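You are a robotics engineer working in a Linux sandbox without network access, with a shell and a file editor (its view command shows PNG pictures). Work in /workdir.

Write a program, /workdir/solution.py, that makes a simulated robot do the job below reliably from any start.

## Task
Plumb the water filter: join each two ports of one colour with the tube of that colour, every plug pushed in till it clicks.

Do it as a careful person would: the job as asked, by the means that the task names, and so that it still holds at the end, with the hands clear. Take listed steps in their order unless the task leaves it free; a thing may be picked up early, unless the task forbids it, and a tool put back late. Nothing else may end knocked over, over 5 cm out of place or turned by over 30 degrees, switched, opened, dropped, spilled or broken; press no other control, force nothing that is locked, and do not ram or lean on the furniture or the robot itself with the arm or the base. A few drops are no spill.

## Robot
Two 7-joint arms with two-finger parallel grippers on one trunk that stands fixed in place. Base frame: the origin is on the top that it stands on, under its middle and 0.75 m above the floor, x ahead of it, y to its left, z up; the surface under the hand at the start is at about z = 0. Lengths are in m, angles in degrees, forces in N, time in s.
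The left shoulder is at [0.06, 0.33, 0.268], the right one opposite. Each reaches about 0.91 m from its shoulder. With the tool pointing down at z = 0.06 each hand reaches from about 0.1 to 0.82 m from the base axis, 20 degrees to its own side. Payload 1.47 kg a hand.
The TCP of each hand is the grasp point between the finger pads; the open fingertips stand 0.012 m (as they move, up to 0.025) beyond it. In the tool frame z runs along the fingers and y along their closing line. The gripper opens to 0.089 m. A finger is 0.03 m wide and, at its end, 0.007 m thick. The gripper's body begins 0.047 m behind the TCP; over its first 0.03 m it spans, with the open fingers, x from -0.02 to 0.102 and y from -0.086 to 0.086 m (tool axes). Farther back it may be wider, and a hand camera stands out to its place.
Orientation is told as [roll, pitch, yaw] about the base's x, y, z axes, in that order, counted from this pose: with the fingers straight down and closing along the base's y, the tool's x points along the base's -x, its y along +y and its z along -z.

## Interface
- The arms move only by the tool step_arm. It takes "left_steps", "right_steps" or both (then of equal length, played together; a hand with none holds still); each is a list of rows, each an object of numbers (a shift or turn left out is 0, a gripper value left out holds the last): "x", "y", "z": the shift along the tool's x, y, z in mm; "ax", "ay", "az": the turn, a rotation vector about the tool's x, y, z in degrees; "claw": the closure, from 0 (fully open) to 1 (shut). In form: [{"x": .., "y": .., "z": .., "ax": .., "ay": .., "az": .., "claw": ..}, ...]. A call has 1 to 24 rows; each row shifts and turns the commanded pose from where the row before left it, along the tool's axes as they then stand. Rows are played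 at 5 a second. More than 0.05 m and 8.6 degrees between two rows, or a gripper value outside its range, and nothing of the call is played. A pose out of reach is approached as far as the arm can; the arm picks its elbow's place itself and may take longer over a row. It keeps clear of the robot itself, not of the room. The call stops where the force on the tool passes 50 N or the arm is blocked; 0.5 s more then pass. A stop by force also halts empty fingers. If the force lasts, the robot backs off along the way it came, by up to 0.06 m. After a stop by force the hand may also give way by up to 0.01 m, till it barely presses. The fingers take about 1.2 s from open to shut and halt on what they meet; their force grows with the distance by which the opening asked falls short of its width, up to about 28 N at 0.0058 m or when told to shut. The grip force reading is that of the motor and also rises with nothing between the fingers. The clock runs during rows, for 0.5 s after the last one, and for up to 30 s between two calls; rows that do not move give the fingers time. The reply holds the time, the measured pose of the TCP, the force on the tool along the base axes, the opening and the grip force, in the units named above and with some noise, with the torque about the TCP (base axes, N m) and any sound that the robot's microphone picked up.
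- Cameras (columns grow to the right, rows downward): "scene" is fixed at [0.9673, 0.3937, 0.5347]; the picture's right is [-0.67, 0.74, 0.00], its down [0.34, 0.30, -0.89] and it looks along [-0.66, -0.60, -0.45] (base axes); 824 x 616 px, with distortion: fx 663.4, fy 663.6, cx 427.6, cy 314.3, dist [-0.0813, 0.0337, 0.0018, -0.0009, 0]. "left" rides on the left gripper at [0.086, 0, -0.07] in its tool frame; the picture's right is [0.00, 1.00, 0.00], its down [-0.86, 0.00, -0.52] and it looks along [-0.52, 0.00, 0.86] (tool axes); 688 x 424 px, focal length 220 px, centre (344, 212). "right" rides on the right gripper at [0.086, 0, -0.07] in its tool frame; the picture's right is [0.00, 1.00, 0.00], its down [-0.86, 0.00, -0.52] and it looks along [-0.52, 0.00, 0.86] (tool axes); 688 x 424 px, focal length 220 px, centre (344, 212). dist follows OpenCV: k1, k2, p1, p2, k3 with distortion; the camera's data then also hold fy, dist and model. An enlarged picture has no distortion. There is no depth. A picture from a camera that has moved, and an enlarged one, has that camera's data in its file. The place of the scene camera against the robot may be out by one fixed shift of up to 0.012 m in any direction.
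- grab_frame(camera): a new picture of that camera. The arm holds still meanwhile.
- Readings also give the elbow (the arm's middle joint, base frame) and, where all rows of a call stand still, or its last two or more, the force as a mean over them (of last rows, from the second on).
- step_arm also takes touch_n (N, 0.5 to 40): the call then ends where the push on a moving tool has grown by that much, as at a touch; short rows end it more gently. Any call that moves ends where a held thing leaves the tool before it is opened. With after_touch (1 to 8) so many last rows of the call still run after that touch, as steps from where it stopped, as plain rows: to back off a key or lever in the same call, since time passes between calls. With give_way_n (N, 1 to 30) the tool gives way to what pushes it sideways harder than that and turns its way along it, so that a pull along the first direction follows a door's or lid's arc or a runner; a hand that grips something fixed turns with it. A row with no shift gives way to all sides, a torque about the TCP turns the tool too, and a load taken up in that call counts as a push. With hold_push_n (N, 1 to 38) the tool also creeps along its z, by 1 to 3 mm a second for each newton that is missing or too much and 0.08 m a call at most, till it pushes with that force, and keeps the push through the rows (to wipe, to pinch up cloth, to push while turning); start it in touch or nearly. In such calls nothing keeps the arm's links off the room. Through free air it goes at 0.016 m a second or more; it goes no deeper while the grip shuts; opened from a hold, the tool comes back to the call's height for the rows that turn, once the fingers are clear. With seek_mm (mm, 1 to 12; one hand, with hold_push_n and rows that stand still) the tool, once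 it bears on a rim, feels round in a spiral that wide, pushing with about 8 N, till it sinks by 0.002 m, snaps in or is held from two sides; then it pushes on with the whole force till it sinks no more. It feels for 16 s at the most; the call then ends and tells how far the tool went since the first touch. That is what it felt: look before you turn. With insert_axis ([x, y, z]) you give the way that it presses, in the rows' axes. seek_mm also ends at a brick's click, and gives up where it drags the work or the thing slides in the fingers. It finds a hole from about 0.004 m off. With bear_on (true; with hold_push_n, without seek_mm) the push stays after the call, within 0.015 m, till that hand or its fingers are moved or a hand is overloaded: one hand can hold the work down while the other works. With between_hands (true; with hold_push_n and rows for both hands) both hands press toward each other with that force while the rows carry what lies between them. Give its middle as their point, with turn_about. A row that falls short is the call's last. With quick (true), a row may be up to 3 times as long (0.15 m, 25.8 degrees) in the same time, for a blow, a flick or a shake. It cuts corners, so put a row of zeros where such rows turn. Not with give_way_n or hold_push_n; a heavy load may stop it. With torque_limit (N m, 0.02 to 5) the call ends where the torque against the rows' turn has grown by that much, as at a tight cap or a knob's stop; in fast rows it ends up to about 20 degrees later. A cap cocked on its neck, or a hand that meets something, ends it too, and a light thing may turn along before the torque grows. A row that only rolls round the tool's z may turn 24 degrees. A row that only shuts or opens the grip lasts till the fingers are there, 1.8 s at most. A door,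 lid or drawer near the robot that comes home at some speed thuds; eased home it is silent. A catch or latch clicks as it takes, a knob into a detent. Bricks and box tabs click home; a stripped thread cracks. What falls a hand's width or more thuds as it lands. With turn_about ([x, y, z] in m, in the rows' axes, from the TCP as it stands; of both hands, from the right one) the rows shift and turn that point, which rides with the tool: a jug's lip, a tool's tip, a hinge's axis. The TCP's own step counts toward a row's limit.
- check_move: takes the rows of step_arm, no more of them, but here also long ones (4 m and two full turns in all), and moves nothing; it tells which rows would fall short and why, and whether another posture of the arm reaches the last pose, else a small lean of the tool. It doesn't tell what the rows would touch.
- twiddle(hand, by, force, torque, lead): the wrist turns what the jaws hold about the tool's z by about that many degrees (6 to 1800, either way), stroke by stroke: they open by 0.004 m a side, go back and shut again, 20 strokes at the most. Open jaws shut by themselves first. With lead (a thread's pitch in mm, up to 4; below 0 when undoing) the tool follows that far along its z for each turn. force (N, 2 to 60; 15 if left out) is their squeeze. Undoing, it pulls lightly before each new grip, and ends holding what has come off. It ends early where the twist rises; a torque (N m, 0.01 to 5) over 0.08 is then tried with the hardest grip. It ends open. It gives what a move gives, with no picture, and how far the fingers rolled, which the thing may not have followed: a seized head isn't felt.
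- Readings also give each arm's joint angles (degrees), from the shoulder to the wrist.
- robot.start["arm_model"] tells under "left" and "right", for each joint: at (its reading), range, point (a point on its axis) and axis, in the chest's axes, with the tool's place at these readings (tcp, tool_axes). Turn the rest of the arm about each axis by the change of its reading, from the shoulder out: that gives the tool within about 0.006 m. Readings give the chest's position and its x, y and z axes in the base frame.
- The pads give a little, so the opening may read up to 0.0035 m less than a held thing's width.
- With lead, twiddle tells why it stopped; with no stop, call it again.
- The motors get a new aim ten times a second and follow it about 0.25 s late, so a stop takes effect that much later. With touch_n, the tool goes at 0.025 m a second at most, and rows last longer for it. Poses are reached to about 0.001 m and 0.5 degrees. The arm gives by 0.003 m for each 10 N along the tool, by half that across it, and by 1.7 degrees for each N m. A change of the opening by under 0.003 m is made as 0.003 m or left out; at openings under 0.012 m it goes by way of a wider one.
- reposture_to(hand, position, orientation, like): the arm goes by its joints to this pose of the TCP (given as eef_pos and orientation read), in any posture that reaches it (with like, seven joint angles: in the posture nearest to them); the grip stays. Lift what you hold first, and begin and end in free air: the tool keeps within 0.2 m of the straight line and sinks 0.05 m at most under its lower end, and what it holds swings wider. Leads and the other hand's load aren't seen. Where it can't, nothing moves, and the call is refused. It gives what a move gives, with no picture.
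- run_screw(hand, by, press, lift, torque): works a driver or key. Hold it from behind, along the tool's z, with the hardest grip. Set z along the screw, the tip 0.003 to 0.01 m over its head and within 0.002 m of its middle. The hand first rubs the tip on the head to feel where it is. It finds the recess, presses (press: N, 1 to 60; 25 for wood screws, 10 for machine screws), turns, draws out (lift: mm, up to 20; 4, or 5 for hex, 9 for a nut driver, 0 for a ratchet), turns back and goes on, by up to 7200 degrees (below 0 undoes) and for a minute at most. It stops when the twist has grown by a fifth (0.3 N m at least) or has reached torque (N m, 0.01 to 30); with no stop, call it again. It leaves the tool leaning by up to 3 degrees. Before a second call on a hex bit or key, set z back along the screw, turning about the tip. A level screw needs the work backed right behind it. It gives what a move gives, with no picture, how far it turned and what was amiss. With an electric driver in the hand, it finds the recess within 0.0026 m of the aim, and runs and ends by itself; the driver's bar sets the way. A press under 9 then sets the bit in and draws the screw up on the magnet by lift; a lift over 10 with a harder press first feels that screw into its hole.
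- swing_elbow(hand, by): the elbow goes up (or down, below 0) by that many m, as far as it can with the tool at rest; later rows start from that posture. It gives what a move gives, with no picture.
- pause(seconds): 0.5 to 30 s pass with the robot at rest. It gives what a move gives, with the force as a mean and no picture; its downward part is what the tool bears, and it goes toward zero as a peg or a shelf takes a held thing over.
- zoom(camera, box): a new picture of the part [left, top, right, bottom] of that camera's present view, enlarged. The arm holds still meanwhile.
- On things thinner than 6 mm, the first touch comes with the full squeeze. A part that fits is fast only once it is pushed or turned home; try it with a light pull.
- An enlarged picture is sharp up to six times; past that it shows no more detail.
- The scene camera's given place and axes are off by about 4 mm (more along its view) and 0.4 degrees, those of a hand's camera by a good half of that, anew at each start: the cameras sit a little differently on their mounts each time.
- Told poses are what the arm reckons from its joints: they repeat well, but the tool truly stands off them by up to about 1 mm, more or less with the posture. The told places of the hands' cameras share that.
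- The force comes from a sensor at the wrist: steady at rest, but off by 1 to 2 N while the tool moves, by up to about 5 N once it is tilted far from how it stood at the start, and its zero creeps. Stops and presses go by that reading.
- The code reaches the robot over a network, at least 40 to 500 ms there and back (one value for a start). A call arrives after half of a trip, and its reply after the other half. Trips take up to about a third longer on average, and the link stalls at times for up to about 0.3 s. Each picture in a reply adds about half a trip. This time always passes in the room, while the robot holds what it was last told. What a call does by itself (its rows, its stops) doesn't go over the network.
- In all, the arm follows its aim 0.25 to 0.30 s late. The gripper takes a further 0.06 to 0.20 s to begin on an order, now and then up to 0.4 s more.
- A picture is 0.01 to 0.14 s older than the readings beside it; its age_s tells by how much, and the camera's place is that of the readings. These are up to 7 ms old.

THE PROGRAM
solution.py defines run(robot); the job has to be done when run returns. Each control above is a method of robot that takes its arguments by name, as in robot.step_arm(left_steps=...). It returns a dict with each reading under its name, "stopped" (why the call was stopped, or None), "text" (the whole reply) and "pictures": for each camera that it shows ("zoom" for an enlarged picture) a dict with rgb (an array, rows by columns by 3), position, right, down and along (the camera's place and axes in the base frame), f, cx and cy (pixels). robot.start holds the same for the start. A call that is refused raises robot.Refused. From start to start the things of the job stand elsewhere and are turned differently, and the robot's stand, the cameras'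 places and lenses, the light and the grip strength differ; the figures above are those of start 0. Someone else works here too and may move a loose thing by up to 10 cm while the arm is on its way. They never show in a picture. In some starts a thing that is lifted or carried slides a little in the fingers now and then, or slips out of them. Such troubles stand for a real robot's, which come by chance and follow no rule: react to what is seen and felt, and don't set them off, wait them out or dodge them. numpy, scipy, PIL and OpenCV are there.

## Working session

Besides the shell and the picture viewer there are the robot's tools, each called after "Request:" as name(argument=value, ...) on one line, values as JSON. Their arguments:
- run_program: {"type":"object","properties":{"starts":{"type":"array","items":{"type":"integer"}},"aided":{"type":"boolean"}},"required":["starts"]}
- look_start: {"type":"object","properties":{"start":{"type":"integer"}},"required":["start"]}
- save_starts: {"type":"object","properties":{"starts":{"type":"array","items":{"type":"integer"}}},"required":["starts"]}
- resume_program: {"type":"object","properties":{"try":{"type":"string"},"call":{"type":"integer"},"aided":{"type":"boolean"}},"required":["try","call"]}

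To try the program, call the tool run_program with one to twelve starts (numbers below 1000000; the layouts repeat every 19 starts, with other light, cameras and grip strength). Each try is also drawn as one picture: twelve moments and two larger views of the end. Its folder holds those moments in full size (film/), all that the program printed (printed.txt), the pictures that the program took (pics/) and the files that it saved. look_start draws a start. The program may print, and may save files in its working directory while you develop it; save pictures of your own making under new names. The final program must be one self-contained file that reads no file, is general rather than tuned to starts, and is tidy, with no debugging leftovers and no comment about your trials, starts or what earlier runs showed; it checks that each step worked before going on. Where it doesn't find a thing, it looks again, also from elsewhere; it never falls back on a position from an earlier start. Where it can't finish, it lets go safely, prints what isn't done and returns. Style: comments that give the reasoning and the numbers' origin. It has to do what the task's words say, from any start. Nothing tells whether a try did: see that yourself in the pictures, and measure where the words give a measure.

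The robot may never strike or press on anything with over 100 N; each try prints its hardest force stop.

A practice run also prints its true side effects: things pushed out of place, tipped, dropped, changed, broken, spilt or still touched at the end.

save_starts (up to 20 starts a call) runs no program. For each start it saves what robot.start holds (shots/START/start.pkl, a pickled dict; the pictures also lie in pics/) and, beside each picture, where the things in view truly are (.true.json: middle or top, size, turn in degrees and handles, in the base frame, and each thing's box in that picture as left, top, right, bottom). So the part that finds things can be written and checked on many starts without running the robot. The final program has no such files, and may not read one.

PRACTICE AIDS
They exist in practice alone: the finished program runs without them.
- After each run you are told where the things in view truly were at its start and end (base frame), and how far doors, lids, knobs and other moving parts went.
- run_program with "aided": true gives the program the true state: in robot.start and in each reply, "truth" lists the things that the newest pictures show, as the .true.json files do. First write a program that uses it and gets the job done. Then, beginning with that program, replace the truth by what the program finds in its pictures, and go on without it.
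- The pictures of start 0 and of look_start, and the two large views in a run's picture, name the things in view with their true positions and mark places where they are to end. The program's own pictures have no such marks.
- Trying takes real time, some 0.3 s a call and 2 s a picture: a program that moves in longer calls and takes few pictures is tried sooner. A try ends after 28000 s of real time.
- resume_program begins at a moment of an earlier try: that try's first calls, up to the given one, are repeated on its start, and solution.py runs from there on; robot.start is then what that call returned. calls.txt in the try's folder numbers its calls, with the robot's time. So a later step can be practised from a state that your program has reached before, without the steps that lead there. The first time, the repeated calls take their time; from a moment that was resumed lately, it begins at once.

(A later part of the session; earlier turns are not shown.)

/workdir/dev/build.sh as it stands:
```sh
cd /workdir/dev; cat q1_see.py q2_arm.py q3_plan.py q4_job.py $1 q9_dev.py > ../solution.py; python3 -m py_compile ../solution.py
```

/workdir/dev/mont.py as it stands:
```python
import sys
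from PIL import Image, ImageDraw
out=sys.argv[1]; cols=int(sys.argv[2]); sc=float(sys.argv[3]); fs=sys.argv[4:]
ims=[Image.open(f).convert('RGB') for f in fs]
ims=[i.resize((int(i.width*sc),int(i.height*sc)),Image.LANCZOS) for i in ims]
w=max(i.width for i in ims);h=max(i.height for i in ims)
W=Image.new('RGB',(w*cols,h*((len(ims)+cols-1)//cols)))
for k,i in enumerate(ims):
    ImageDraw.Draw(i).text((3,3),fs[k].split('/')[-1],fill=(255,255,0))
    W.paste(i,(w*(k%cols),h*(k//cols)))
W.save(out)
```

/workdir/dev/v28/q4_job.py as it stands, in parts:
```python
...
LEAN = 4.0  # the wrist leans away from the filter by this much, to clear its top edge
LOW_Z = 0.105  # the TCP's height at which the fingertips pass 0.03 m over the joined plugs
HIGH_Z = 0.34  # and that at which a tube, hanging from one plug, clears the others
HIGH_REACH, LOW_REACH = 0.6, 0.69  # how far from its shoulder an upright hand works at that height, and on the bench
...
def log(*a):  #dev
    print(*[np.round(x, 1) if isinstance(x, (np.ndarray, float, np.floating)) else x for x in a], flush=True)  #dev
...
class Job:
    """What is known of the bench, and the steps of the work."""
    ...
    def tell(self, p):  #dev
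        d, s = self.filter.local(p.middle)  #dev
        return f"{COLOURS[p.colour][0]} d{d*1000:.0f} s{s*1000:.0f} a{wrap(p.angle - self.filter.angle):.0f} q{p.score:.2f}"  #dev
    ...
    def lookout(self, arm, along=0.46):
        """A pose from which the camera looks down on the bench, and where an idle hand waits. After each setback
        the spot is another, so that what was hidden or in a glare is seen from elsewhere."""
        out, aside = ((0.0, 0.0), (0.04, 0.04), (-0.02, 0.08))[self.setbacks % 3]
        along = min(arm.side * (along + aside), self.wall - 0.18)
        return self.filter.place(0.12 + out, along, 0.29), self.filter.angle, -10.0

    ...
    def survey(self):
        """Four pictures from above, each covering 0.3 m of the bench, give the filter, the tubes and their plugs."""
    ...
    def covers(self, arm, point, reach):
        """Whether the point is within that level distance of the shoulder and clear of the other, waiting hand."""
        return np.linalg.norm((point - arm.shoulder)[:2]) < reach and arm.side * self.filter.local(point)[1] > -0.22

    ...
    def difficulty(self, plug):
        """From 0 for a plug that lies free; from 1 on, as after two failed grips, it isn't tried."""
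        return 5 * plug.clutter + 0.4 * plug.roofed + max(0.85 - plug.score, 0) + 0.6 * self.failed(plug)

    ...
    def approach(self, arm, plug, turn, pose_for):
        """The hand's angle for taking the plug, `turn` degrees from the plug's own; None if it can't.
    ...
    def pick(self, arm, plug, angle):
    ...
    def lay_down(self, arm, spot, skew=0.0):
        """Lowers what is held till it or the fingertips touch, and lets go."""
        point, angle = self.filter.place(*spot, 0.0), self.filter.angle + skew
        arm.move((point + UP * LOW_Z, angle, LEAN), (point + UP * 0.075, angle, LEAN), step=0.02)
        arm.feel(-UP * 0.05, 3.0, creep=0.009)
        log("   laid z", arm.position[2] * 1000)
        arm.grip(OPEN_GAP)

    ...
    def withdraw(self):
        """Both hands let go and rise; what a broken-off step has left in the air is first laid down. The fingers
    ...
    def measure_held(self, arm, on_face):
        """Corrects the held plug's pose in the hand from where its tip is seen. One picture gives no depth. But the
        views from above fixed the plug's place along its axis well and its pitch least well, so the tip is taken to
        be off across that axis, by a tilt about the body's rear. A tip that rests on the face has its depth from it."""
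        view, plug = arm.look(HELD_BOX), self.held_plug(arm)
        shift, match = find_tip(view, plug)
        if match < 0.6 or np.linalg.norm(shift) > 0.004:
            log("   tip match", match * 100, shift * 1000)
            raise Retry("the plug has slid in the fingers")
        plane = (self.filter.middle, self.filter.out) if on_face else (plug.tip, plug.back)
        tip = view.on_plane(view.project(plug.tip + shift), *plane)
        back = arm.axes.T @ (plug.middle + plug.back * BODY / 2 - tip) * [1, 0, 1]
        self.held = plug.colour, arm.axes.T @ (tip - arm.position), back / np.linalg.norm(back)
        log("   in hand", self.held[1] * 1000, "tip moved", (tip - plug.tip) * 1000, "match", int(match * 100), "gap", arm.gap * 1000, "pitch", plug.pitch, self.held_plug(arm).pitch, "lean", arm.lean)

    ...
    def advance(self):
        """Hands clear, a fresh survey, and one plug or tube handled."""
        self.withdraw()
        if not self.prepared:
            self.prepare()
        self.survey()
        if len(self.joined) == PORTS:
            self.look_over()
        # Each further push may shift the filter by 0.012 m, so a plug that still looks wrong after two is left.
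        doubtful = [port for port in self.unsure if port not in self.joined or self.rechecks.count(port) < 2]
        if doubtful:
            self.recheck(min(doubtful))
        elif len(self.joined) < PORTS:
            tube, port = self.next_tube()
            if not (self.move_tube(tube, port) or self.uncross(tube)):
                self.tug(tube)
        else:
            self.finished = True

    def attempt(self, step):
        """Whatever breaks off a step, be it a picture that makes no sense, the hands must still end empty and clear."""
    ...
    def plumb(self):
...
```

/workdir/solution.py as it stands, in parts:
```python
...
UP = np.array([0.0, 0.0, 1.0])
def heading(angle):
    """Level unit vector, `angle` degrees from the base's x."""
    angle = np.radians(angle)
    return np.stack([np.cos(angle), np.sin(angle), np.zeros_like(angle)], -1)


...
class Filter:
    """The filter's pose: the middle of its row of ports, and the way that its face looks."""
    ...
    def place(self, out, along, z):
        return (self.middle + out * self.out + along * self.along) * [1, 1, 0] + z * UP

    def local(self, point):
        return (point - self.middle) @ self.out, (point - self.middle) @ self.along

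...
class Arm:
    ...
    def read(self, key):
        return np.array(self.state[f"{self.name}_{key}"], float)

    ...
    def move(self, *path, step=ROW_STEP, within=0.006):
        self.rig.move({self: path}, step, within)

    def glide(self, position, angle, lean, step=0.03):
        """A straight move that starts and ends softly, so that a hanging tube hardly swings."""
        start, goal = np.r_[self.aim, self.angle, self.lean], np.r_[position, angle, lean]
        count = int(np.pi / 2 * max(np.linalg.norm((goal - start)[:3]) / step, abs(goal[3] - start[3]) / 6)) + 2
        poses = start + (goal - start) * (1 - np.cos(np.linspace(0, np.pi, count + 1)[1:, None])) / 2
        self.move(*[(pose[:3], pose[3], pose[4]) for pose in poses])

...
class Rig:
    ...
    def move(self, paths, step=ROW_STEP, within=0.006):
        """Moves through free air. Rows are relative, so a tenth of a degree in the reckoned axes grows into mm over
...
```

Request:
run_program(starts=[88,89,90,91,92,93,94,95,96,97,98,99])

```text
start 88: the program ran to its end; ended at 1215 s after 679 calls; force stops 0; side effects: none; picture: runs/028_start88/film.png
truly, at the start (base frame, m): green tube middle [0.467, -0.39, 0.004]; green plug middle [0.358, -0.376, 0.007], turned 66.0 degrees; green plug middle [0.382, -0.32, 0.007], turned 66.0 degrees; red tube middle [0.535, -0.112, 0.004]; red plug middle [0.428, -0.14, 0.007], turned 89.0 degrees; red plug middle [0.429, -0.08, 0.007], turned 89.0 degrees; orange tube middle [0.464, -0.105, 0.013]; orange plug middle [0.36, -0.137, 0.007], turned 89.0 degrees; orange plug middle [0.361, -0.077, 0.007], turned 91.0 degrees; blue tube middle [0.487, 0.079, 0.004]; blue plug middle [0.382, 0.046, 0.007], turned 92.0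 degrees; blue plug middle [0.38, 0.106, 0.007], turned 92.0 degrees; yellow tube middle [0.479, 0.18, 0.004]; yellow plug middle [0.373, 0.151, 0.007], turned 89.0 degrees; yellow plug middle [0.373, 0.211, 0.007], turned 89.0 degrees; purple tube middle [0.578, 0.262, 0.003]
truly, at the end (base frame, m): green tube middle [0.399, 0.019, 0.033]; green plug middle [0.307, -0.093, 0.042], turned 90.0 degrees; green plug middle [0.314, 0.138, 0.042], turned 86.0 degrees; red tube middle [0.411, 0.107, 0.03]; red plug middle [0.311, 0.023, 0.042], turned 89.0 degrees; red plug middle [0.316, 0.196, 0.042], turned 87.0 degrees; orange tube middle [0.389, -0.155, 0.037]; orange plug middle [0.301, -0.267, 0.042], turned 90.0 degrees; orange plug middle [0.309, -0.036, 0.042], turned 86.0 degrees; blue tube middle [0.404, 0.193, 0.032]; blue plug middle [0.313, 0.081, 0.042], turned 90.0 degrees; blue plug middle [0.32, 0.312, 0.042], turned 86.0 degrees; yellow tube middle [0.409, -0.185, 0.039]; yellow plug middle [0.303, -0.209, 0.042], turned 88.0 degrees; yellow plug middle [0.305, -0.151, 0.042], turned 88.0 degrees; purple tube middle [0.422, 0.307, 0.025]
All 12 plugs are in.
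joined 12 [0, 1, 2, 3, 4, 5, 6, 7, 8, 9, 10, 11] t 1214.0 elbows [-66, -81] wide 362

start 89: the program ran to its end; ended at 1085 s after 714 calls; force stops 0; side effects: none; picture: runs/028_start89/film.png
truly, at the start (base frame, m): green tube middle [0.48, -0.246, 0.004]; green plug middle [0.378, -0.287, 0.007], turned 96.0 degrees; green plug middle [0.371, -0.228, 0.007], turned 96.0 degrees; red tube middle [0.488, -0.064, 0.004]; red plug middle [0.386, -0.106, 0.007], turned 96.0 degrees; red plug middle [0.379, -0.046, 0.007], turned 97.0 degrees; orange tube middle [0.501, 0.103, 0.007]; orange plug middle [0.437, 0.016, 0.007], turned 127.0 degrees; orange plug middle [0.404, 0.054, 0.007], turned 132.0 degrees; blue tube middle [0.494, 0.131, 0.005]; blue plug middle [0.388, 0.142, 0.007], turned 69.0 degrees; blue plug middle [0.397, 0.178, 0.007], turned 79.0 degrees; yellow tube middle [0.475, 0.321, 0.004]; yellow plug middle [0.374, 0.28, 0.007], turned 96.0 degrees; yellow plug middle [0.367, 0.34, 0.007], turned 97.0 degrees; purple tube middle [0.443, 0.424, 0.004]
truly, at the end (base frame, m): green tube middle [0.369, 0.032, 0.03]; green plug middle [0.279, -0.08, 0.042], turned 91.0 degrees; green plug middle [0.284, 0.151, 0.042], turned 87.0 degrees; red tube middle [0.38, 0.119, 0.024]; red plug middle [0.282, 0.036, 0.042], turned 90.0 degrees; red plug middle [0.286, 0.209, 0.042], turned 88.0 degrees; orange tube middle [0.365, -0.14, 0.033]; orange plug middle [0.275, -0.254, 0.042], turned 91.0 degrees; orange plug middle [0.28, -0.023, 0.042], turned 87.0 degrees; blue tube middle [0.373, 0.208, 0.034]; blue plug middle [0.283, 0.094, 0.042], turned 91.0 degrees; blue plug middle [0.288, 0.325, 0.042], turned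 87.0 degrees; yellow tube middle [0.382, -0.171, 0.034]; yellow plug middle [0.276, -0.197, 0.042], turned 89.0 degrees; yellow plug middle [0.278, -0.139, 0.042], turned 89.0 degrees; purple tube middle [0.392, 0.322, 0.034]
All 12 plugs are in.
joined 12 [0, 1, 2, 3, 4, 5, 6, 7, 8, 9, 10, 11] t 1084.6 elbows [-105, -100] wide 372

start 90: the program ran to its end; ended at 1226 s after 692 calls; force stops 0; side effects: none; picture: runs/028_start90/film.png
truly, at the start (base frame, m): green tube middle [0.547, -0.215, 0.004]; green plug middle [0.446, -0.259, 0.007], turned 98.0 degrees; green plug middle [0.438, -0.199, 0.007], turned 98.0 degrees; red tube middle [0.532, -0.082, 0.004]; red plug middle [0.431, -0.128, 0.007], turned 99.0 degrees; red plug middle [0.422, -0.068, 0.007], turned 99.0 degrees; orange tube middle [0.484, 0.033, 0.004]; orange plug middle [0.376, 0.012, 0.007], turned 85.0 degrees; orange plug middle [0.381, 0.071, 0.007], turned 86.0 degrees; blue tube middle [0.523, 0.189, 0.005]; blue plug middle [0.417, 0.212, 0.007], turned -88.0 degrees; blue plug middle [0.417, 0.172, 0.007], turned -97.0 degrees; yellow tube middle [0.471, 0.321, 0.004]; yellow plug middle [0.396, 0.24, 0.007], turned 122.0 degrees; yellow plug middle [0.365, 0.292, 0.007], turned 122.0 degrees; purple tube middle [0.461, 0.476, 0.004]
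truly, at the end (base frame, m): green tube middle [0.419, 0.034, 0.034]; green plug middle [0.331, -0.081, 0.042], turned 92.0 degrees; green plug middle [0.331, 0.15, 0.042], turned 88.0 degrees; red tube middle [0.429, 0.122, 0.031]; red plug middle [0.331, 0.035, 0.042], turned 91.0 degrees; red plug middle [0.331, 0.208, 0.042], turned 89.0 degrees; orange tube middle [0.418, -0.139, 0.034]; orange plug middle [0.331, -0.255, 0.042], turned 92.0 degrees; orange plug middle [0.331, -0.024, 0.042], turned 88.0 degrees; blue tube middle [0.417, 0.209, 0.033]; blue plug middle [0.331, 0.324, 0.042], turned -92.0 degrees; blue plug middle [0.331, 0.093, 0.042], turned -88.0 degrees; yellow tube middle [0.436, -0.169, 0.034]; yellow plug middle [0.331, -0.198, 0.042], turned 90.0 degrees; yellow plug middle [0.331, -0.14, 0.042], turned 90.0 degrees; purple tube middle [0.433, 0.324, 0.027]
All 12 plugs are in.
joined 12 [0, 1, 2, 3, 4, 5, 6, 7, 8, 9, 10, 11] t 1224.8 elbows [-57, -43] wide 368

start 91: the program ran to its end; ended at 1206 s after 703 calls; force stops 0; side effects: none; picture: runs/028_start91/film.png
truly, at the start (base frame, m): green tube middle [0.462, -0.434, 0.004]; green plug middle [0.352, -0.439, 0.007], turned 77.0 degrees; green plug middle [0.366, -0.38, 0.007], turned 77.0 degrees; red tube middle [0.437, -0.28, 0.004]; red plug middle [0.332, -0.313, 0.007], turned 92.0 degrees; red plug middle [0.33, -0.253, 0.007], turned 92.0 degrees; orange tube middle [0.511, -0.186, 0.004]; orange plug middle [0.404, -0.209, 0.007], turned 87.0 degrees; orange plug middle [0.408, -0.149, 0.007], turned 87.0 degrees; blue tube middle [0.472, -0.008, 0.004]; blue plug middle [0.39, -0.082, 0.007], turned 116.0 degrees; blue plug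 middle [0.363, -0.028, 0.007], turned 116.0 degrees; yellow tube middle [0.479, 0.1, 0.006]; yellow plug middle [0.384, 0.074, 0.007], turned 101.0 degrees; yellow plug middle [0.373, 0.132, 0.007], turned 100.0 degrees; purple tube middle [0.586, 0.115, 0.005]
truly, at the end (base frame, m): green tube middle [0.365, -0.147, 0.03]; green plug middle [0.286, -0.267, 0.042], turned 96.0 degrees; green plug middle [0.27, -0.037, 0.042], turned 92.0 degrees; red tube middle [0.368, -0.06, 0.024]; red plug middle [0.278, -0.152, 0.042], turned 95.0 degrees; red plug middle [0.266, 0.021, 0.042], turned 93.0 degrees; orange tube middle [0.377, -0.32, 0.033]; orange plug middle [0.297, -0.441, 0.042], turned 96.0 degrees; orange plug middle [0.282, -0.211, 0.042], turned 92.0 degrees; blue tube middle [0.354, 0.026, 0.034]; blue plug middle [0.274, -0.094, 0.042], turned 95.0 degrees; blue plug middle [0.259, 0.136, 0.042], turned 91.0 degrees; yellow tube middle [0.391, -0.37, 0.037]; yellow plug middle [0.294, -0.384, 0.042], turned 94.0 degrees; yellow plug middle [0.29, -0.326, 0.042], turned 94.0 degrees; purple tube middle [0.361, 0.143, 0.033]
All 12 plugs are in.
joined 12 [0, 1, 2, 3, 4, 5, 6, 7, 8, 9, 10, 11] t 1204.8 elbows [-126, -102] wide 379

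start 92: the program ran to its end; ended at 1281 s after 790 calls; force stops 0; side effects: none; picture: runs/028_start92/film.png
truly, at the start (base frame, m): green tube middle [0.512, -0.237, 0.006]; green plug middle [0.414, -0.284, 0.007], turned 99.0 degrees; green plug middle [0.402, -0.23, 0.007], turned 101.0 degrees; red tube middle [0.573, -0.203, 0.005]; red plug middle [0.47, -0.165, 0.007], turned 54.0 degrees; red plug middle [0.506, -0.113, 0.007], turned 52.0 degrees; orange tube middle [0.512, -0.005, 0.006]; orange plug middle [0.423, -0.064, 0.007], turned 108.0 degrees; orange plug middle [0.406, -0.026, 0.007], turned 116.0 degrees; blue tube middle [0.55, 0.022, 0.005]; blue plug middle [0.442, 0.049, 0.007], turned 60.0 degrees; blue plug middle [0.476, 0.104, 0.007], turned 59.0 degrees; yellow tube middle [0.504, 0.269, 0.004]; yellow plug middle [0.403, 0.22, 0.007], turned 102.0 degrees; yellow plug middle [0.399, 0.278, 0.007], turned 104.0 degrees; purple tube middle [0.594, 0.335, 0.006]
truly, at the end (base frame, m): green tube middle [0.411, 0.069, 0.031]; green plug middle [0.332, -0.052, 0.042], turned 97.0 degrees; green plug middle [0.314, 0.178, 0.042], turned 92.0 degrees; red tube middle [0.413, 0.156, 0.03]; red plug middle [0.323, 0.063, 0.042], turned 96.0 degrees; red plug middle [0.309, 0.236, 0.042], turned 93.0 degrees; orange tube middle [0.423, -0.104, 0.028]; orange plug middle [0.346, -0.226, 0.042], turned 97.0 degrees; orange plug middle [0.328, 0.004, 0.042], turned 92.0 degrees; blue tube middle [0.396, 0.243, 0.034]; blue plug middle [0.318, 0.121, 0.042], turned 97.0 degrees; blue plug middle [0.3, 0.351, 0.042], turned 93.0 degrees; yellow tube middle [0.444, -0.132, 0.031]; yellow plug middle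 [0.341, -0.169, 0.042], turned 94.0 degrees; yellow plug middle [0.337, -0.111, 0.042], turned 95.0 degrees; purple tube middle [0.403, 0.359, 0.034]
!! stopped in row 6 (left hand): the held thing left the tool; the commanded pose is now t
!! the plug is no longer where it was seen
!! the fingers do not hold what they should
All 12 plugs are in.
joined 12 [0, 1, 2, 3, 4, 5, 6, 7, 8, 9, 10, 11] t 1279.9 elbows [-94, -20] wide 394

start 93: the program ran to its end; ended at 1180 s after 731 calls; force stops 0; side effects: none; picture: runs/028_start93/film.png
truly, at the start (base frame, m): green tube middle [0.572, -0.33, 0.004]; green plug middle [0.462, -0.316, 0.007], turned 67.0 degrees; green plug middle [0.486, -0.261, 0.007], turned 67.0 degrees; red tube middle [0.512, -0.149, 0.004]; red plug middle [0.409, -0.189, 0.007], turned 96.0 degrees; red plug middle [0.403, -0.129, 0.007], turned 96.0 degrees; orange tube middle [0.486, -0.002, 0.004]; orange plug middle [0.407, -0.078, 0.007], turned 119.0 degrees; orange plug middle [0.385, -0.035, 0.007], turned 125.0 degrees; blue tube middle [0.509, 0.09, 0.005]; blue plug middle [0.417, 0.14, 0.008], turned -102.0 degrees; blue plug middle [0.403, 0.114, 0.008], turned -117.0 degrees; yellow tube middle [0.5, 0.207, 0.004]; yellow plug middle [0.404, 0.155, 0.007], turned 103.0 degrees; yellow plug middle [0.39, 0.212, 0.007], turned 103.0 degrees; purple tube middle [0.518, 0.388, 0.004]
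truly, at the end (base frame, m): green tube middle [0.399, 0.026, 0.033]; green plug middle [0.303, -0.083, 0.042], turned 88.0 degrees; green plug middle [0.319, 0.147, 0.042], turned 84.0 degrees; red tube middle [0.407, 0.131, 0.031]; red plug middle [0.311, 0.033, 0.042], turned 90.0 degrees; red plug middle [0.323, 0.206, 0.042], turned 86.0 degrees; orange tube middle [0.385, -0.146, 0.034]; orange plug middle [0.29, -0.256, 0.042], turned 88.0 degrees; orange plug middle [0.307, -0.026, 0.042], turned 84.0 degrees; blue tube middle [0.407, 0.189, 0.033]; blue plug middle [0.332, 0.321, 0.042], turned -98.0 degrees; blue plug middle [0.315, 0.09, 0.041], turned -94.0 degrees; yellow tube middle [0.401, -0.179, 0.034]; yellow plug middle [0.295, -0.199, 0.042], turned 86.0 degrees; yellow plug middle [0.298, -0.141, 0.042], turned 86.0 degrees; purple tube middle [0.434, 0.314, 0.027]
!! stopped in row 6 (left hand): the held thing left the tool; the commanded pose is now t
!! stopped in row 6 (right hand): the held thing left the tool; the commanded pose is now 
All 12 plugs are in.
joined 12 [0, 1, 2, 3, 4, 5, 6, 7, 8, 9, 10, 11] t 1178.8 elbows [-56, -93] wide 374

start 94: the program ran to its end; ended at 1304 s after 695 calls; force stops 0; side effects: none; picture: runs/028_start94/film.png
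truly, at the start (base frame, m): green tube middle [0.56, -0.256, 0.004]; green plug middle [0.462, -0.308, 0.007], turned 102.0 degrees; green plug middle [0.45, -0.249, 0.007], turned 102.0 degrees; red tube middle [0.479, -0.129, 0.004]; red plug middle [0.394, -0.199, 0.007], turned 114.0 degrees; red plug middle [0.37, -0.145, 0.007], turned 114.0 degrees; orange tube middle [0.503, -0.061, 0.014]; orange plug middle [0.404, -0.072, 0.01], turned -69.0 degrees; orange plug middle [0.4, -0.048, 0.008], turned -112.0 degrees; blue tube middle [0.44, -0.012, 0.008]; blue plug middle [0.345, 0.045, 0.007], turned 42.0 degrees; blue plug middle [0.396, 0.092, 0.007], turned 39.0 degrees; yellow tube middle [0.503, 0.193, 0.004]; yellow plug middle [0.402, 0.148, 0.007], turned 98.0 degrees; yellow plug middle [0.394, 0.208, 0.007], turned 98.0 degrees; purple tube middle [0.478, 0.41, 0.004]
truly, at the end (base frame, m): green tube middle [0.383, -0.029, 0.035]; green plug middle [0.298, -0.147, 0.042], turned 94.0 degrees; green plug middle [0.292, 0.084, 0.042], turned 90.0 degrees; red tube middle [0.391, 0.059, 0.031]; red plug middle [0.295, -0.031, 0.042], turned 93.0 degrees; red plug middle [0.29, 0.142, 0.042], turned 90.0 degrees; orange tube middle [0.386, -0.202, 0.035]; orange plug middle [0.296, -0.09, 0.042], turned -90.0 degrees; orange plug middle [0.303, -0.32, 0.042], turned -86.0 degrees; blue tube middle [0.378, 0.144, 0.032]; blue plug middle [0.293, 0.027, 0.042], turned 94.0 degrees; blue plug middle [0.287, 0.258, 0.042], turned 89.0 degrees; yellow tube middle [0.406, -0.232, 0.036]; yellow plug middle [0.301, -0.263, 0.042], turned 91.0 degrees; yellow plug middle [0.299, -0.205, 0.042], turned 92.0 degrees; purple tube middle [0.389,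 0.261, 0.025]
All 12 plugs are in.
joined 12 [0, 1, 2, 3, 4, 5, 6, 7, 8, 9, 10, 11] t 1302.8 elbows [-96, -91] wide 374

start 95: the program ran to its end; ended at 1258 s after 731 calls; force stops 0; side effects: none; picture: runs/028_start95/film.png
truly, at the start (base frame, m): green tube middle [0.634, -0.363, 0.003]; green plug middle [0.533, -0.409, 0.007], turned 99.0 degrees; green plug middle [0.524, -0.35, 0.007], turned 99.0 degrees; red tube middle [0.48, -0.38, 0.01]; red plug middle [0.383, -0.431, 0.007], turned 102.0 degrees; red plug middle [0.371, -0.372, 0.007], turned 102.0 degrees; orange tube middle [0.577, -0.219, 0.005]; orange plug middle [0.466, -0.215, 0.007], turned -75.0 degrees; orange plug middle [0.485, -0.284, 0.007], turned -71.0 degrees; blue tube middle [0.522, -0.081, 0.004]; blue plug middle [0.412, -0.067, 0.007], turned 66.0 degrees; blue plug middle [0.436, -0.011, 0.007], turned 67.0 degrees; yellow tube middle [0.579, 0.036, 0.004]; yellow plug middle [0.474, 0.014, 0.008], turned -63.0 degrees; yellow plug middle [0.488, -0.02, 0.009], turned -74.0 degrees; purple tube middle [0.5, 0.149, 0.004]
truly, at the end (base frame, m): green tube middle [0.411, -0.21, 0.035]; green plug middle [0.327, -0.328, 0.042], turned 95.0 degrees; green plug middle [0.318, -0.097, 0.042], turned 90.0 degrees; red tube middle [0.418, -0.122, 0.033]; red plug middle [0.323, -0.212, 0.042], turned 94.0 degrees; red plug middle [0.316, -0.039, 0.042], turned 91.0 degrees; orange tube middle [0.417, -0.383, 0.036]; orange plug middle [0.325, -0.271, 0.042], turned -90.0 degrees; orange plug middle [0.334, -0.502, 0.042], turned -85.0 degrees; blue tube middle [0.403, -0.036, 0.035]; blue plug middle [0.32, -0.154, 0.042], turned 94.0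 degrees; blue plug middle [0.311, 0.077, 0.042], turned 90.0 degrees; yellow tube middle [0.434, -0.411, 0.027]; yellow plug middle [0.329, -0.386, 0.042], turned -88.0 degrees; yellow plug middle [0.331, -0.444, 0.042], turned -88.0 degrees; purple tube middle [0.415, 0.08, 0.034]
!! the plug has slid in the fingers
All 12 plugs are in.
joined 12 [0, 1, 2, 3, 4, 5, 6, 7, 8, 9, 10, 11] t 1257.3 elbows [-62, -69] wide 336

start 96: the program ran to its end; ended at 1119 s after 696 calls; force stops 0; side effects: none; picture: runs/028_start96/film.png
truly, at the start (base frame, m): green tube middle [0.472, -0.36, 0.004]; green plug middle [0.362, -0.374, 0.007], turned 81.0 degrees; green plug middle [0.371, -0.314, 0.007], turned 81.0 degrees; red tube middle [0.473, -0.252, 0.004]; red plug middle [0.365, -0.233, 0.007], turned 64.0 degrees; red plug middle [0.391, -0.179, 0.007], turned 64.0 degrees; orange tube middle [0.52, -0.061, 0.006]; orange plug middle [0.409, -0.061, 0.007], turned 76.0 degrees; orange plug middle [0.427, -0.006, 0.007], turned 76.0 degrees; blue tube middle [0.455, -0.018, 0.004]; blue plug middle [0.347, -0.039, 0.007], turned 85.0 degrees; blue plug middle [0.352, 0.021, 0.007], turned 85.0 degrees; yellow tube middle [0.502, 0.224, 0.009]; yellow plug middle [0.47, 0.118, 0.008], turned 150.0 degrees; yellow plug middle [0.423, 0.15, 0.007], turned 150.0 degrees; purple tube middle [0.484, 0.242, 0.006]
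truly, at the end (base frame, m): green tube middle [0.396, 0.018, 0.033]; green plug middle [0.306, -0.095, 0.042], turned 91.0 degrees; green plug middle [0.31, 0.135, 0.042], turned 87.0 degrees; red tube middle [0.407, 0.106, 0.03]; red plug middle [0.308, 0.02, 0.042], turned 90.0 degrees; red plug middle [0.311, 0.194, 0.042], turned 87.0 degrees; orange tube middle [0.392, -0.154, 0.034]; orange plug middle [0.303, -0.269, 0.042], turned 91.0 degrees; orange plug middle [0.307, -0.039, 0.042], turned 87.0 degrees; blue tube middle [0.398, 0.192, 0.032]; blue plug middle [0.309, 0.079, 0.042], turned 91.0 degrees; blue plug middle [0.312, 0.309, 0.042], turned 87.0 degrees; yellow tube middle [0.41, -0.186, 0.034]; yellow plug middle [0.304, -0.212, 0.042], turned 89.0 degrees; yellow plug middle [0.305, -0.154, 0.042], turned 89.0 degrees; purple tube middle [0.414, 0.307, 0.024]
All 12 plugs are in.
joined 12 [0, 1, 2, 3, 4, 5, 6, 7, 8, 9, 10, 11] t 1118.1 elbows [-72, -69] wide 394

start 97: the program ran to its end; ended at 1270 s after 747 calls; force stops 0; side effects: none; picture: runs/028_start97/film.png
truly, at the start (base frame, m): green tube middle [0.586, -0.145, 0.004]; green plug middle [0.475, -0.154, 0.007], turned 79.0 degrees; green plug middle [0.489, -0.091, 0.007], turned 77.0 degrees; red tube middle [0.474, -0.078, 0.005]; red plug middle [0.371, -0.095, 0.007], turned 91.0 degrees; red plug middle [0.37, -0.035, 0.007], turned 91.0 degrees; orange tube middle [0.53, 0.119, 0.004]; orange plug middle [0.422, 0.103, 0.007], turned 83.0 degrees; orange plug middle [0.429, 0.163, 0.007], turned 83.0 degrees; blue tube middle [0.465, 0.156, 0.006]; blue plug middle [0.357, 0.124, 0.007], turned 86.0 degrees; blue plug middle [0.362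, 0.17, 0.007], turned 90.0 degrees; yellow tube middle [0.468, 0.239, 0.004]; yellow plug middle [0.36, 0.222, 0.007], turned 83.0 degrees; yellow plug middle [0.367, 0.282, 0.007], turned 83.0 degrees; purple tube middle [0.54, 0.33, 0.004]
truly, at the end (base frame, m): green tube middle [0.403, 0.056, 0.033]; green plug middle [0.32, -0.063, 0.042], turned 94.0 degrees; green plug middle [0.311, 0.167, 0.042], turned 90.0 degrees; red tube middle [0.409, 0.136, 0.03]; red plug middle [0.315, 0.053, 0.042], turned 94.0 degrees; red plug middle [0.308, 0.226, 0.042], turned 91.0 degrees; orange tube middle [0.409, -0.118, 0.034]; orange plug middle [0.327, -0.237, 0.042], turned 94.0 degrees; orange plug middle [0.318, -0.006, 0.042], turned 90.0 degrees; blue tube middle [0.395, 0.236, 0.032]; blue plug middle [0.313, 0.111, 0.042], turned 95.0 degrees; blue plug middle [0.304, 0.341, 0.042], turned 90.0 degrees; yellow tube middle [0.429, -0.148, 0.035]; yellow plug middle [0.324, -0.18, 0.042], turned 92.0 degrees; yellow plug middle [0.322, -0.122, 0.042], turned 92.0 degrees; purple tube middle [0.406, 0.345, 0.025]
All 12 plugs are in.
joined 12 [0, 1, 2, 3, 4, 5, 6, 7, 8, 9, 10, 11] t 1269.1 elbows [-80, -48] wide 411

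start 98: the program ran to its end; ended at 1210 s after 714 calls; force stops 0; side effects: none; picture: runs/028_start98/film.png
truly, at the start (base frame, m): green tube middle [0.578, -0.249, 0.003]; green plug middle [0.483, -0.307, 0.007], turned 106.0 degrees; green plug middle [0.467, -0.249, 0.007], turned 106.0 degrees; red tube middle [0.453, -0.125, 0.006]; red plug middle [0.362, -0.182, 0.007], turned 106.0 degrees; red plug middle [0.344, -0.14, 0.007], turned 111.0 degrees; orange tube middle [0.491, -0.085, 0.005]; orange plug middle [0.381, -0.089, 0.007], turned 76.0 degrees; orange plug middle [0.398, -0.024, 0.007], turned 73.0 degrees; blue tube middle [0.446, 0.065, 0.004]; blue plug middle [0.341, 0.031, 0.007], turned 92.0 degrees; blue plug middle [0.339, 0.091, 0.007], turned 92.0 degrees; yellow tube middle [0.49, 0.147, 0.004]; yellow plug middle [0.38, 0.144, 0.007], turned 76.0 degrees; yellow plug middle [0.395, 0.202, 0.007], turned 76.0 degrees; purple tube middle [0.497, 0.296, 0.004]
truly, at the end (base frame, m): green tube middle [0.389, -0.08, 0.033]; green plug middle [0.302, -0.196, 0.042], turned 93.0 degrees; green plug middle [0.3, 0.034, 0.042], turned 88.0 degrees; red tube middle [0.398, 0.007, 0.03]; red plug middle [0.301, -0.081, 0.042], turned 92.0 degrees; red plug middle [0.3, 0.093, 0.042], turned 89.0 degrees; orange tube middle [0.39, -0.254, 0.034]; orange plug middle [0.303, -0.37, 0.042], turned 93.0 degrees; orange plug middle [0.302, -0.14, 0.042], turned 88.0 degrees; blue tube middle [0.387, 0.093, 0.032]; blue plug middle [0.301, -0.022, 0.042], turned 93.0 degrees; blue plug middle [0.299, 0.208, 0.042], turned 88.0 degrees; yellow tube middle [0.408, -0.284, 0.035]; yellow plug middle [0.303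, -0.313, 0.042], turned 90.0 degrees; yellow plug middle [0.302, -0.255, 0.042], turned 90.0 degrees; purple tube middle [0.401, 0.209, 0.025]
!! the stem went in, but no click was heard
All 12 plugs are in.
joined 12 [0, 1, 2, 3, 4, 5, 6, 7, 8, 9, 10, 11] t 1209.2 elbows [-68, -84] wide 375

start 99: the program ran to its end; ended at 1193 s after 737 calls; force stops 0; side effects: none; picture: runs/028_start99/film.png
truly, at the start (base frame, m): green tube middle [0.527, -0.286, 0.005]; green plug middle [0.415, -0.279, 0.007], turned 71.0 degrees; green plug middle [0.44, -0.219, 0.007], turned 69.0 degrees; red tube middle [0.436, -0.215, 0.004]; red plug middle [0.328, -0.235, 0.007], turned 84.0 degrees; red plug middle [0.333, -0.175, 0.007], turned 84.0 degrees; orange tube middle [0.426, -0.104, 0.004]; orange plug middle [0.32, -0.134, 0.007], turned 90.0 degrees; orange plug middle [0.32, -0.074, 0.007], turned 90.0 degrees; blue tube middle [0.439, 0.004, 0.004]; blue plug middle [0.331, 0.026, 0.007], turned 63.0 degrees; blue plug middle [0.359, 0.079, 0.007], turned 63.0 degrees; yellow tube middle [0.489, 0.172, 0.004]; yellow plug middle [0.38, 0.184, 0.007], turned 68.0 degrees; yellow plug middle [0.402, 0.24, 0.007], turned 68.0 degrees; purple tube middle [0.455, 0.298, 0.004]
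truly, at the end (base frame, m): green tube middle [0.376, 0.058, 0.033]; green plug middle [0.288, -0.057, 0.042], turned 92.0 degrees; green plug middle [0.287, 0.174, 0.042], turned 88.0 degrees; red tube middle [0.385, 0.146, 0.03]; red plug middle [0.288, 0.058, 0.042], turned 91.0 degrees; red plug middle [0.287, 0.232, 0.042], turned 89.0 degrees; orange tube middle [0.375, -0.116, 0.033]; orange plug middle [0.288, -0.231, 0.042], turned 92.0 degrees; orange plug middle [0.288, 0.0, 0.042], turned 88.0 degrees; blue tube middle [0.375, 0.232, 0.032]; blue plug middle [0.288, 0.117, 0.042], turned 93.0 degrees; blue plug middle [0.287, 0.347, 0.042], turned 88.0 degrees; yellow tube middle [0.393, -0.146, 0.034]; yellow plug middle [0.288, -0.174, 0.042], turned 90.0 degrees; yellow plug middle [0.288, -0.116, 0.042], turned 90.0 degrees; purple tube middle [0.389, 0.347, 0.025]
All 12 plugs are in.
joined 12 [0, 1, 2, 3, 4, 5, 6, 7, 8, 9, 10, 11] t 1192.4 elbows [-103, -81] wide 408
```

```bash
cd /workdir; for s in 88 89 90 91 92 93 94 95 96 97 98 99; do echo -n "$s over min: "; grep "^   over" runs/028_start$s/log.txt | tail -12 | awk '{print $3}' | sort -n | head -1 | tr '\n' ' '; echo -n " clicks "; grep -c '\*' runs/028_start$s/log.txt | tr '\n' ' '; echo -n " failed pushes "; grep -c FAILED runs/028_start$s/log.txt | tr '\n' ' '; echo -n "rounds "; grep -c "^t=" runs/028_start$s/log.txt; done; python3 dev/t22.py 028 | cut -c1-230; for s in 92 95 98; do echo "== $s"; grep -B9 -E "^!! " runs/028_start$s/log.txt | grep -E "^!!|^>>|push|STOP|close|down|gap|high|laid|tip match" | cut -c1-190 | sed 's/; the commanded pose is now.*\[(/ [(/'; done; python3 dev/mont.py /tmp/m136.png 3 0.6 $(for s in 88 89 90 91 92 93 94 95 96 97 98 99; do ls runs/028_start$s/film/11_*;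 done)
```

```text
88 over min: 91.3  clicks 12  failed pushes 0 rounds 15
89 over min: 90.1  clicks 12  failed pushes 0 rounds 16
90 over min: 89.1  clicks 12  failed pushes 0 rounds 15
91 over min: 82.3  clicks 12  failed pushes 0 rounds 16
92 over min: 71.8  clicks 12  failed pushes 0 rounds 20
93 over min: 91.9  clicks 12  failed pushes 0 rounds 17
94 over min: 87.3  clicks 12  failed pushes 0 rounds 15
95 over min: 85.4  clicks 12  failed pushes 0 rounds 16
96 over min: 89.9  clicks 12  failed pushes 0 rounds 15
97 over min: 92.9  clicks 12  failed pushes 0 rounds 17
98 over min: 89.5  clicks 12  failed pushes 1 rounds 16
99 over min: 86.3  clicks 12  failed pushes 0 rounds 17
143
shift out vs click depth [ 1.02 14.33] -0.0: 14.3+-0.7 (143)
shift z vs offset z [-0.12  0.31] -1.3: 0.5+-0.5 (23) | -0.7: 0.4+-0.5 (29) | -0.3: 0.4+-0.4 (37) | 0.0: 0.2+-0.3 (27) | 0.4: 0.3+-0.5 (12) | 0.8: 0.3+-0.5 (9) | 1.8: 0.0+-0.6 (6)
shift z vs force [ 0.55 15.86] -1.3: 15.5+-2.3 (23) | -0.7: 15.2+-2.6 (29) | -0.3: 14.8+-1.2 (37) | 0.0: 15.5+-2.6 (27) | 0.4: 17.9+-4.6 (12) | 0.8: 18.9+-4.6 (9) | 1.8: 16.7+-3.6 (6)
z vs shift z [-0.24  1.47] 6.1: 0.1+-0.6 (40) | 6.8: -0.1+-0.9 (45) | 7.4: -0.4+-0.5 (31) | 8.0: -0.7+-0.6 (13) | 9.2: -0.9+-1.5 (5) | 10.3: -0.8+-0.5 (9)
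pitch vs shift z [-0.01 -0.24] -3.6: -1.1+-1.2 (9) | -1.2: -0.5+-0.7 (14) | 0.0: -0.1+-0.8 (77) | 1.0: 0.0+-0.5 (32) | 2.8: 0.3+-0.0 (1) | 10.6: -0.8+-0.4 (10)
pitch vs force [ 0.07 15.67] -3.6: 15.9+-3.2 (9) | -1.2: 17.7+-3.7 (14) | 0.0: 15.7+-3.0 (77) | 1.0: 14.4+-1.2 (32) | 2.8: 16.0+-0.0 (1) | 10.6: 17.3+-3.4 (10)
== 92
>> b d131 s-57 a-35 q0.99 left cost 0.06 to [ 85.  338.7]
   close b d130 s-58 a-34 q0.00 z 9.2 pitch 5.4
   down False [-0.3 -0.6 -2.7] z 25.5 [-0.3  0.1  0.6]
   gap 14.7 held [-5.  -0.  17.3] [ 0.2 -0.1 -0.1]
   STOP stopped in row 6 (left hand): the held thing left the tool [('left', array([452.9,  41.5, 104.4]), array([ 0. , -0.1,  0.1]))]
!! stopped in row 6 (left hand): the held thing left the tool; the commanded pose is now the measured one
>> p d250 s276 a145 q0.68 left cost 0.81 to [ 85.  378.6]
!! the plug is no longer where it was seen
>> stem p d119 s384 a-5 q0.95 left to 85.0 408.6
   close p d119 s382 a-4 q0.00 z 7.0 pitch 1.2
   down True [-0.2  0.9  6.2] z 31.7 [ 0.4 -0.1 -0.8]
   gap 0.0
   gap 0.0
!! the fingers do not hold what they should
== 95
   close o d31 s-154 a6 q0.00 z 9.4 pitch -5.9
   down True [-0.5 -1.1  0.3] z 27.5 [-0.8  0.   1. ]
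   gap 13.7 held [-4.3 -0.  19.4] [-0.4 -0.   1. ]
   tip match 94.5 [ 3.3 -0.8 -2.3]
   laid z 30.1
!! the plug has slid in the fingers
== 98
   close y d34 s-194 a-8 q0.00 z 8.5 pitch 10.2
   down False [ 0.  -0.2 -1.4] z 26.5 [-1.2  0.3 -0.4]
   gap 14.8 held [-5.1 -0.  18. ] [-1.   0.3 -0.2]
   in hand [-33.7  -0.4  22.7] tip moved [-0.   0.4 -0.3] match 93 gap 14.8 pitch 0.1 0.5 lean 8.7
   push -1.4:-0 0.5:-0 2.0:2 3.4:4 4.0:6 7.2:4 7.4:6 7.6:9 8.0:12 8.2:15 8.4:18 8.7:21 9.0:22 9.2:26 9.4:29 side [29.3 -1.9 -3.4] FAILED
!! the stem went in, but no click was heard
```

View /tmp/m136.png

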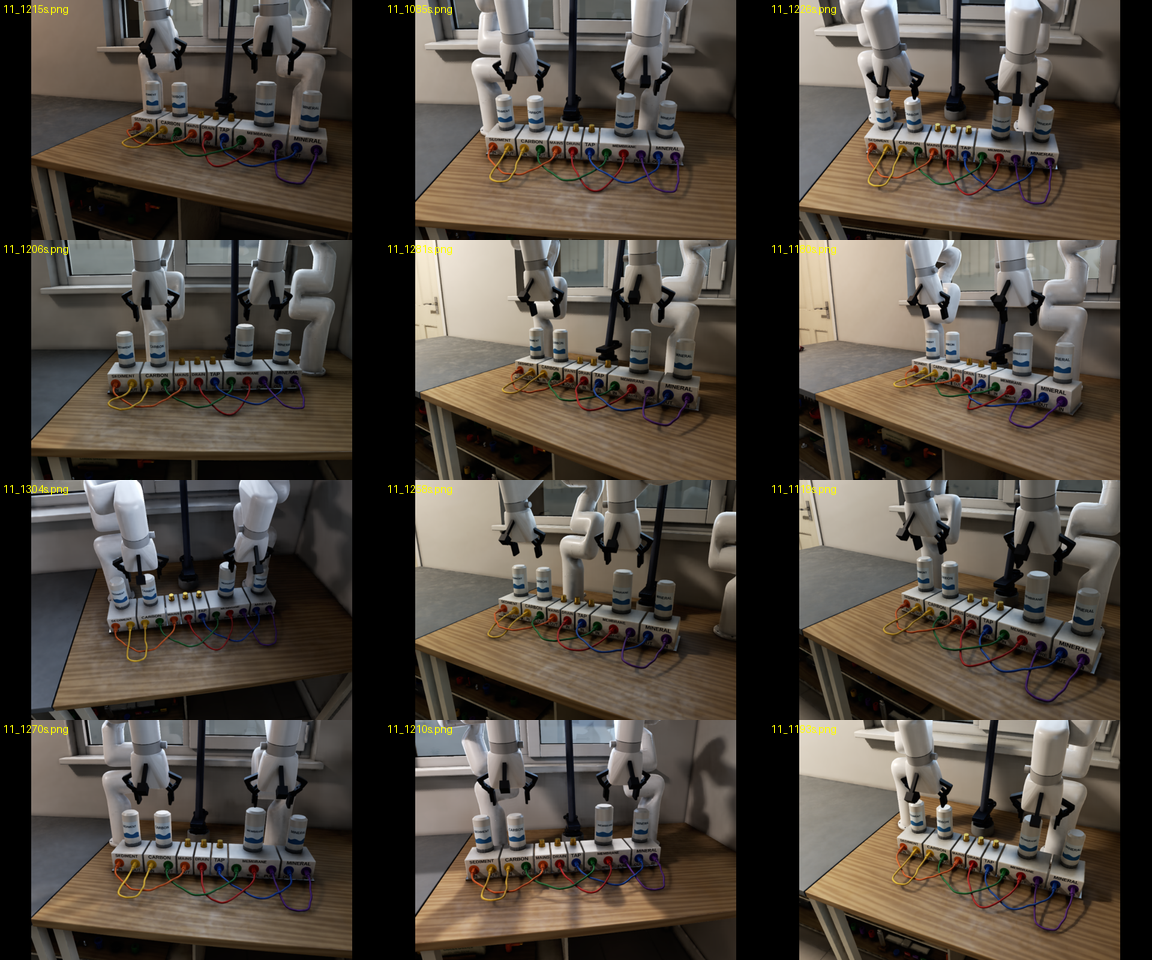

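```bash
cd /workdir && python3 - <<'EOF'
p='dev/q4_job.py'; s=open(p).read()
def rep(a,b):
    global s
    assert s.count(a)==1,(s.count(a),a)
    s=s.replace(a,b)
rep("if match < 0.6 or np.linalg.norm(shift) > 0.004:","if match < 0.6 or np.linalg.norm(shift) > 0.005:  # that would be a tilt of over 12 degrees")
rep("""            self.finished = True
""","""            self.finished = True
            self.rig.move({arm: [self.lookout(arm)] for arm in self.arms})
""")
open(p,'w').write(s)
EOF
cat > dev/x4.py <<'EOF'

def run(robot):
    rng = np.random.default_rng(int(np.asarray(robot.start["pictures"]["scene"]["rgb"]).sum()) % 100000)
    job = Job(robot)
    while not job.prepared:
        job.attempt(job.prepare) or job.withdraw()
    def scramble(colour):
        job.withdraw(); job.survey()
        tube, unit = job.tubes[colour], job.filter
        for plug in sorted(tube.plugs, key=job.difficulty):
            arm = min(job.arms, key=lambda arm: np.linalg.norm(plug.middle - arm.shoulder))
            angle = job.approach(arm, plug, 0, job.grasp_pose) if job.difficulty(plug) < 0.6 else None
            if angle is None:
                continue
            for _ in range(50):
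                skew = rng.uniform(-28, 28) if rng.random() < 0.8 else rng.uniform(-70, 70)
                out = rng.uniform(0.05, 0.19) + 0.08 * abs(np.sin(np.radians(skew)))
                along = np.clip(unit.local(plug.middle)[1] + rng.uniform(-0.1, 0.1), -0.36, 0.36)
                target = unit.place(out, along, 0.0)
                if job.covers(arm, target, HIGH_REACH):
                    break
            else:
                continue
            log("## scramble", job.tell(plug), "to", out * 1000, along * 1000, skew)
            job.pick(arm, plug, angle)
            job.filter = Filter(*(target - heading(unit.angle + skew) * 0.1)[:2], unit.angle + skew)
            try:
                arm.move((arm.aim * [1, 1, 0] + UP * 0.13, arm.angle, arm.lean))
                def high(point):
                    offset = (point - arm.shoulder) * [1, 1, 0]
                    return arm.shoulder * [1, 1, 0] + offset * min(HIGH_REACH / np.linalg.norm(offset), 1) + UP * HIGH_Z
                arm.move((high(arm.aim), arm.angle, arm.lean), step=0.02)
                over = job.filter.place(0.06, 0, 0.0)
                arm.glide(high(over), job.filter.angle, LEAN)
                arm.glide(over + UP * 0.23, job.filter.angle, LEAN, step=0.015)
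                arm.glide(job.filter.place(0.1, 0, LOW_Z), job.filter.angle, LEAN, step=0.02)
                job.lay_down(arm, (0.1, 0.0))
            finally:
                job.filter = unit
            return
    for colour in rng.permutation(6)[:4]:
        job.attempt(lambda: scramble(colour))
    job.failures, job.rests, job.setbacks = [], [], 0
    log("## scrambled", getattr(robot, "calls", 0))
    job.plumb()
EOF
sh dev/build.sh x4.py; cp solution.py dev/sol_029.py
```

```text
(no output)
```

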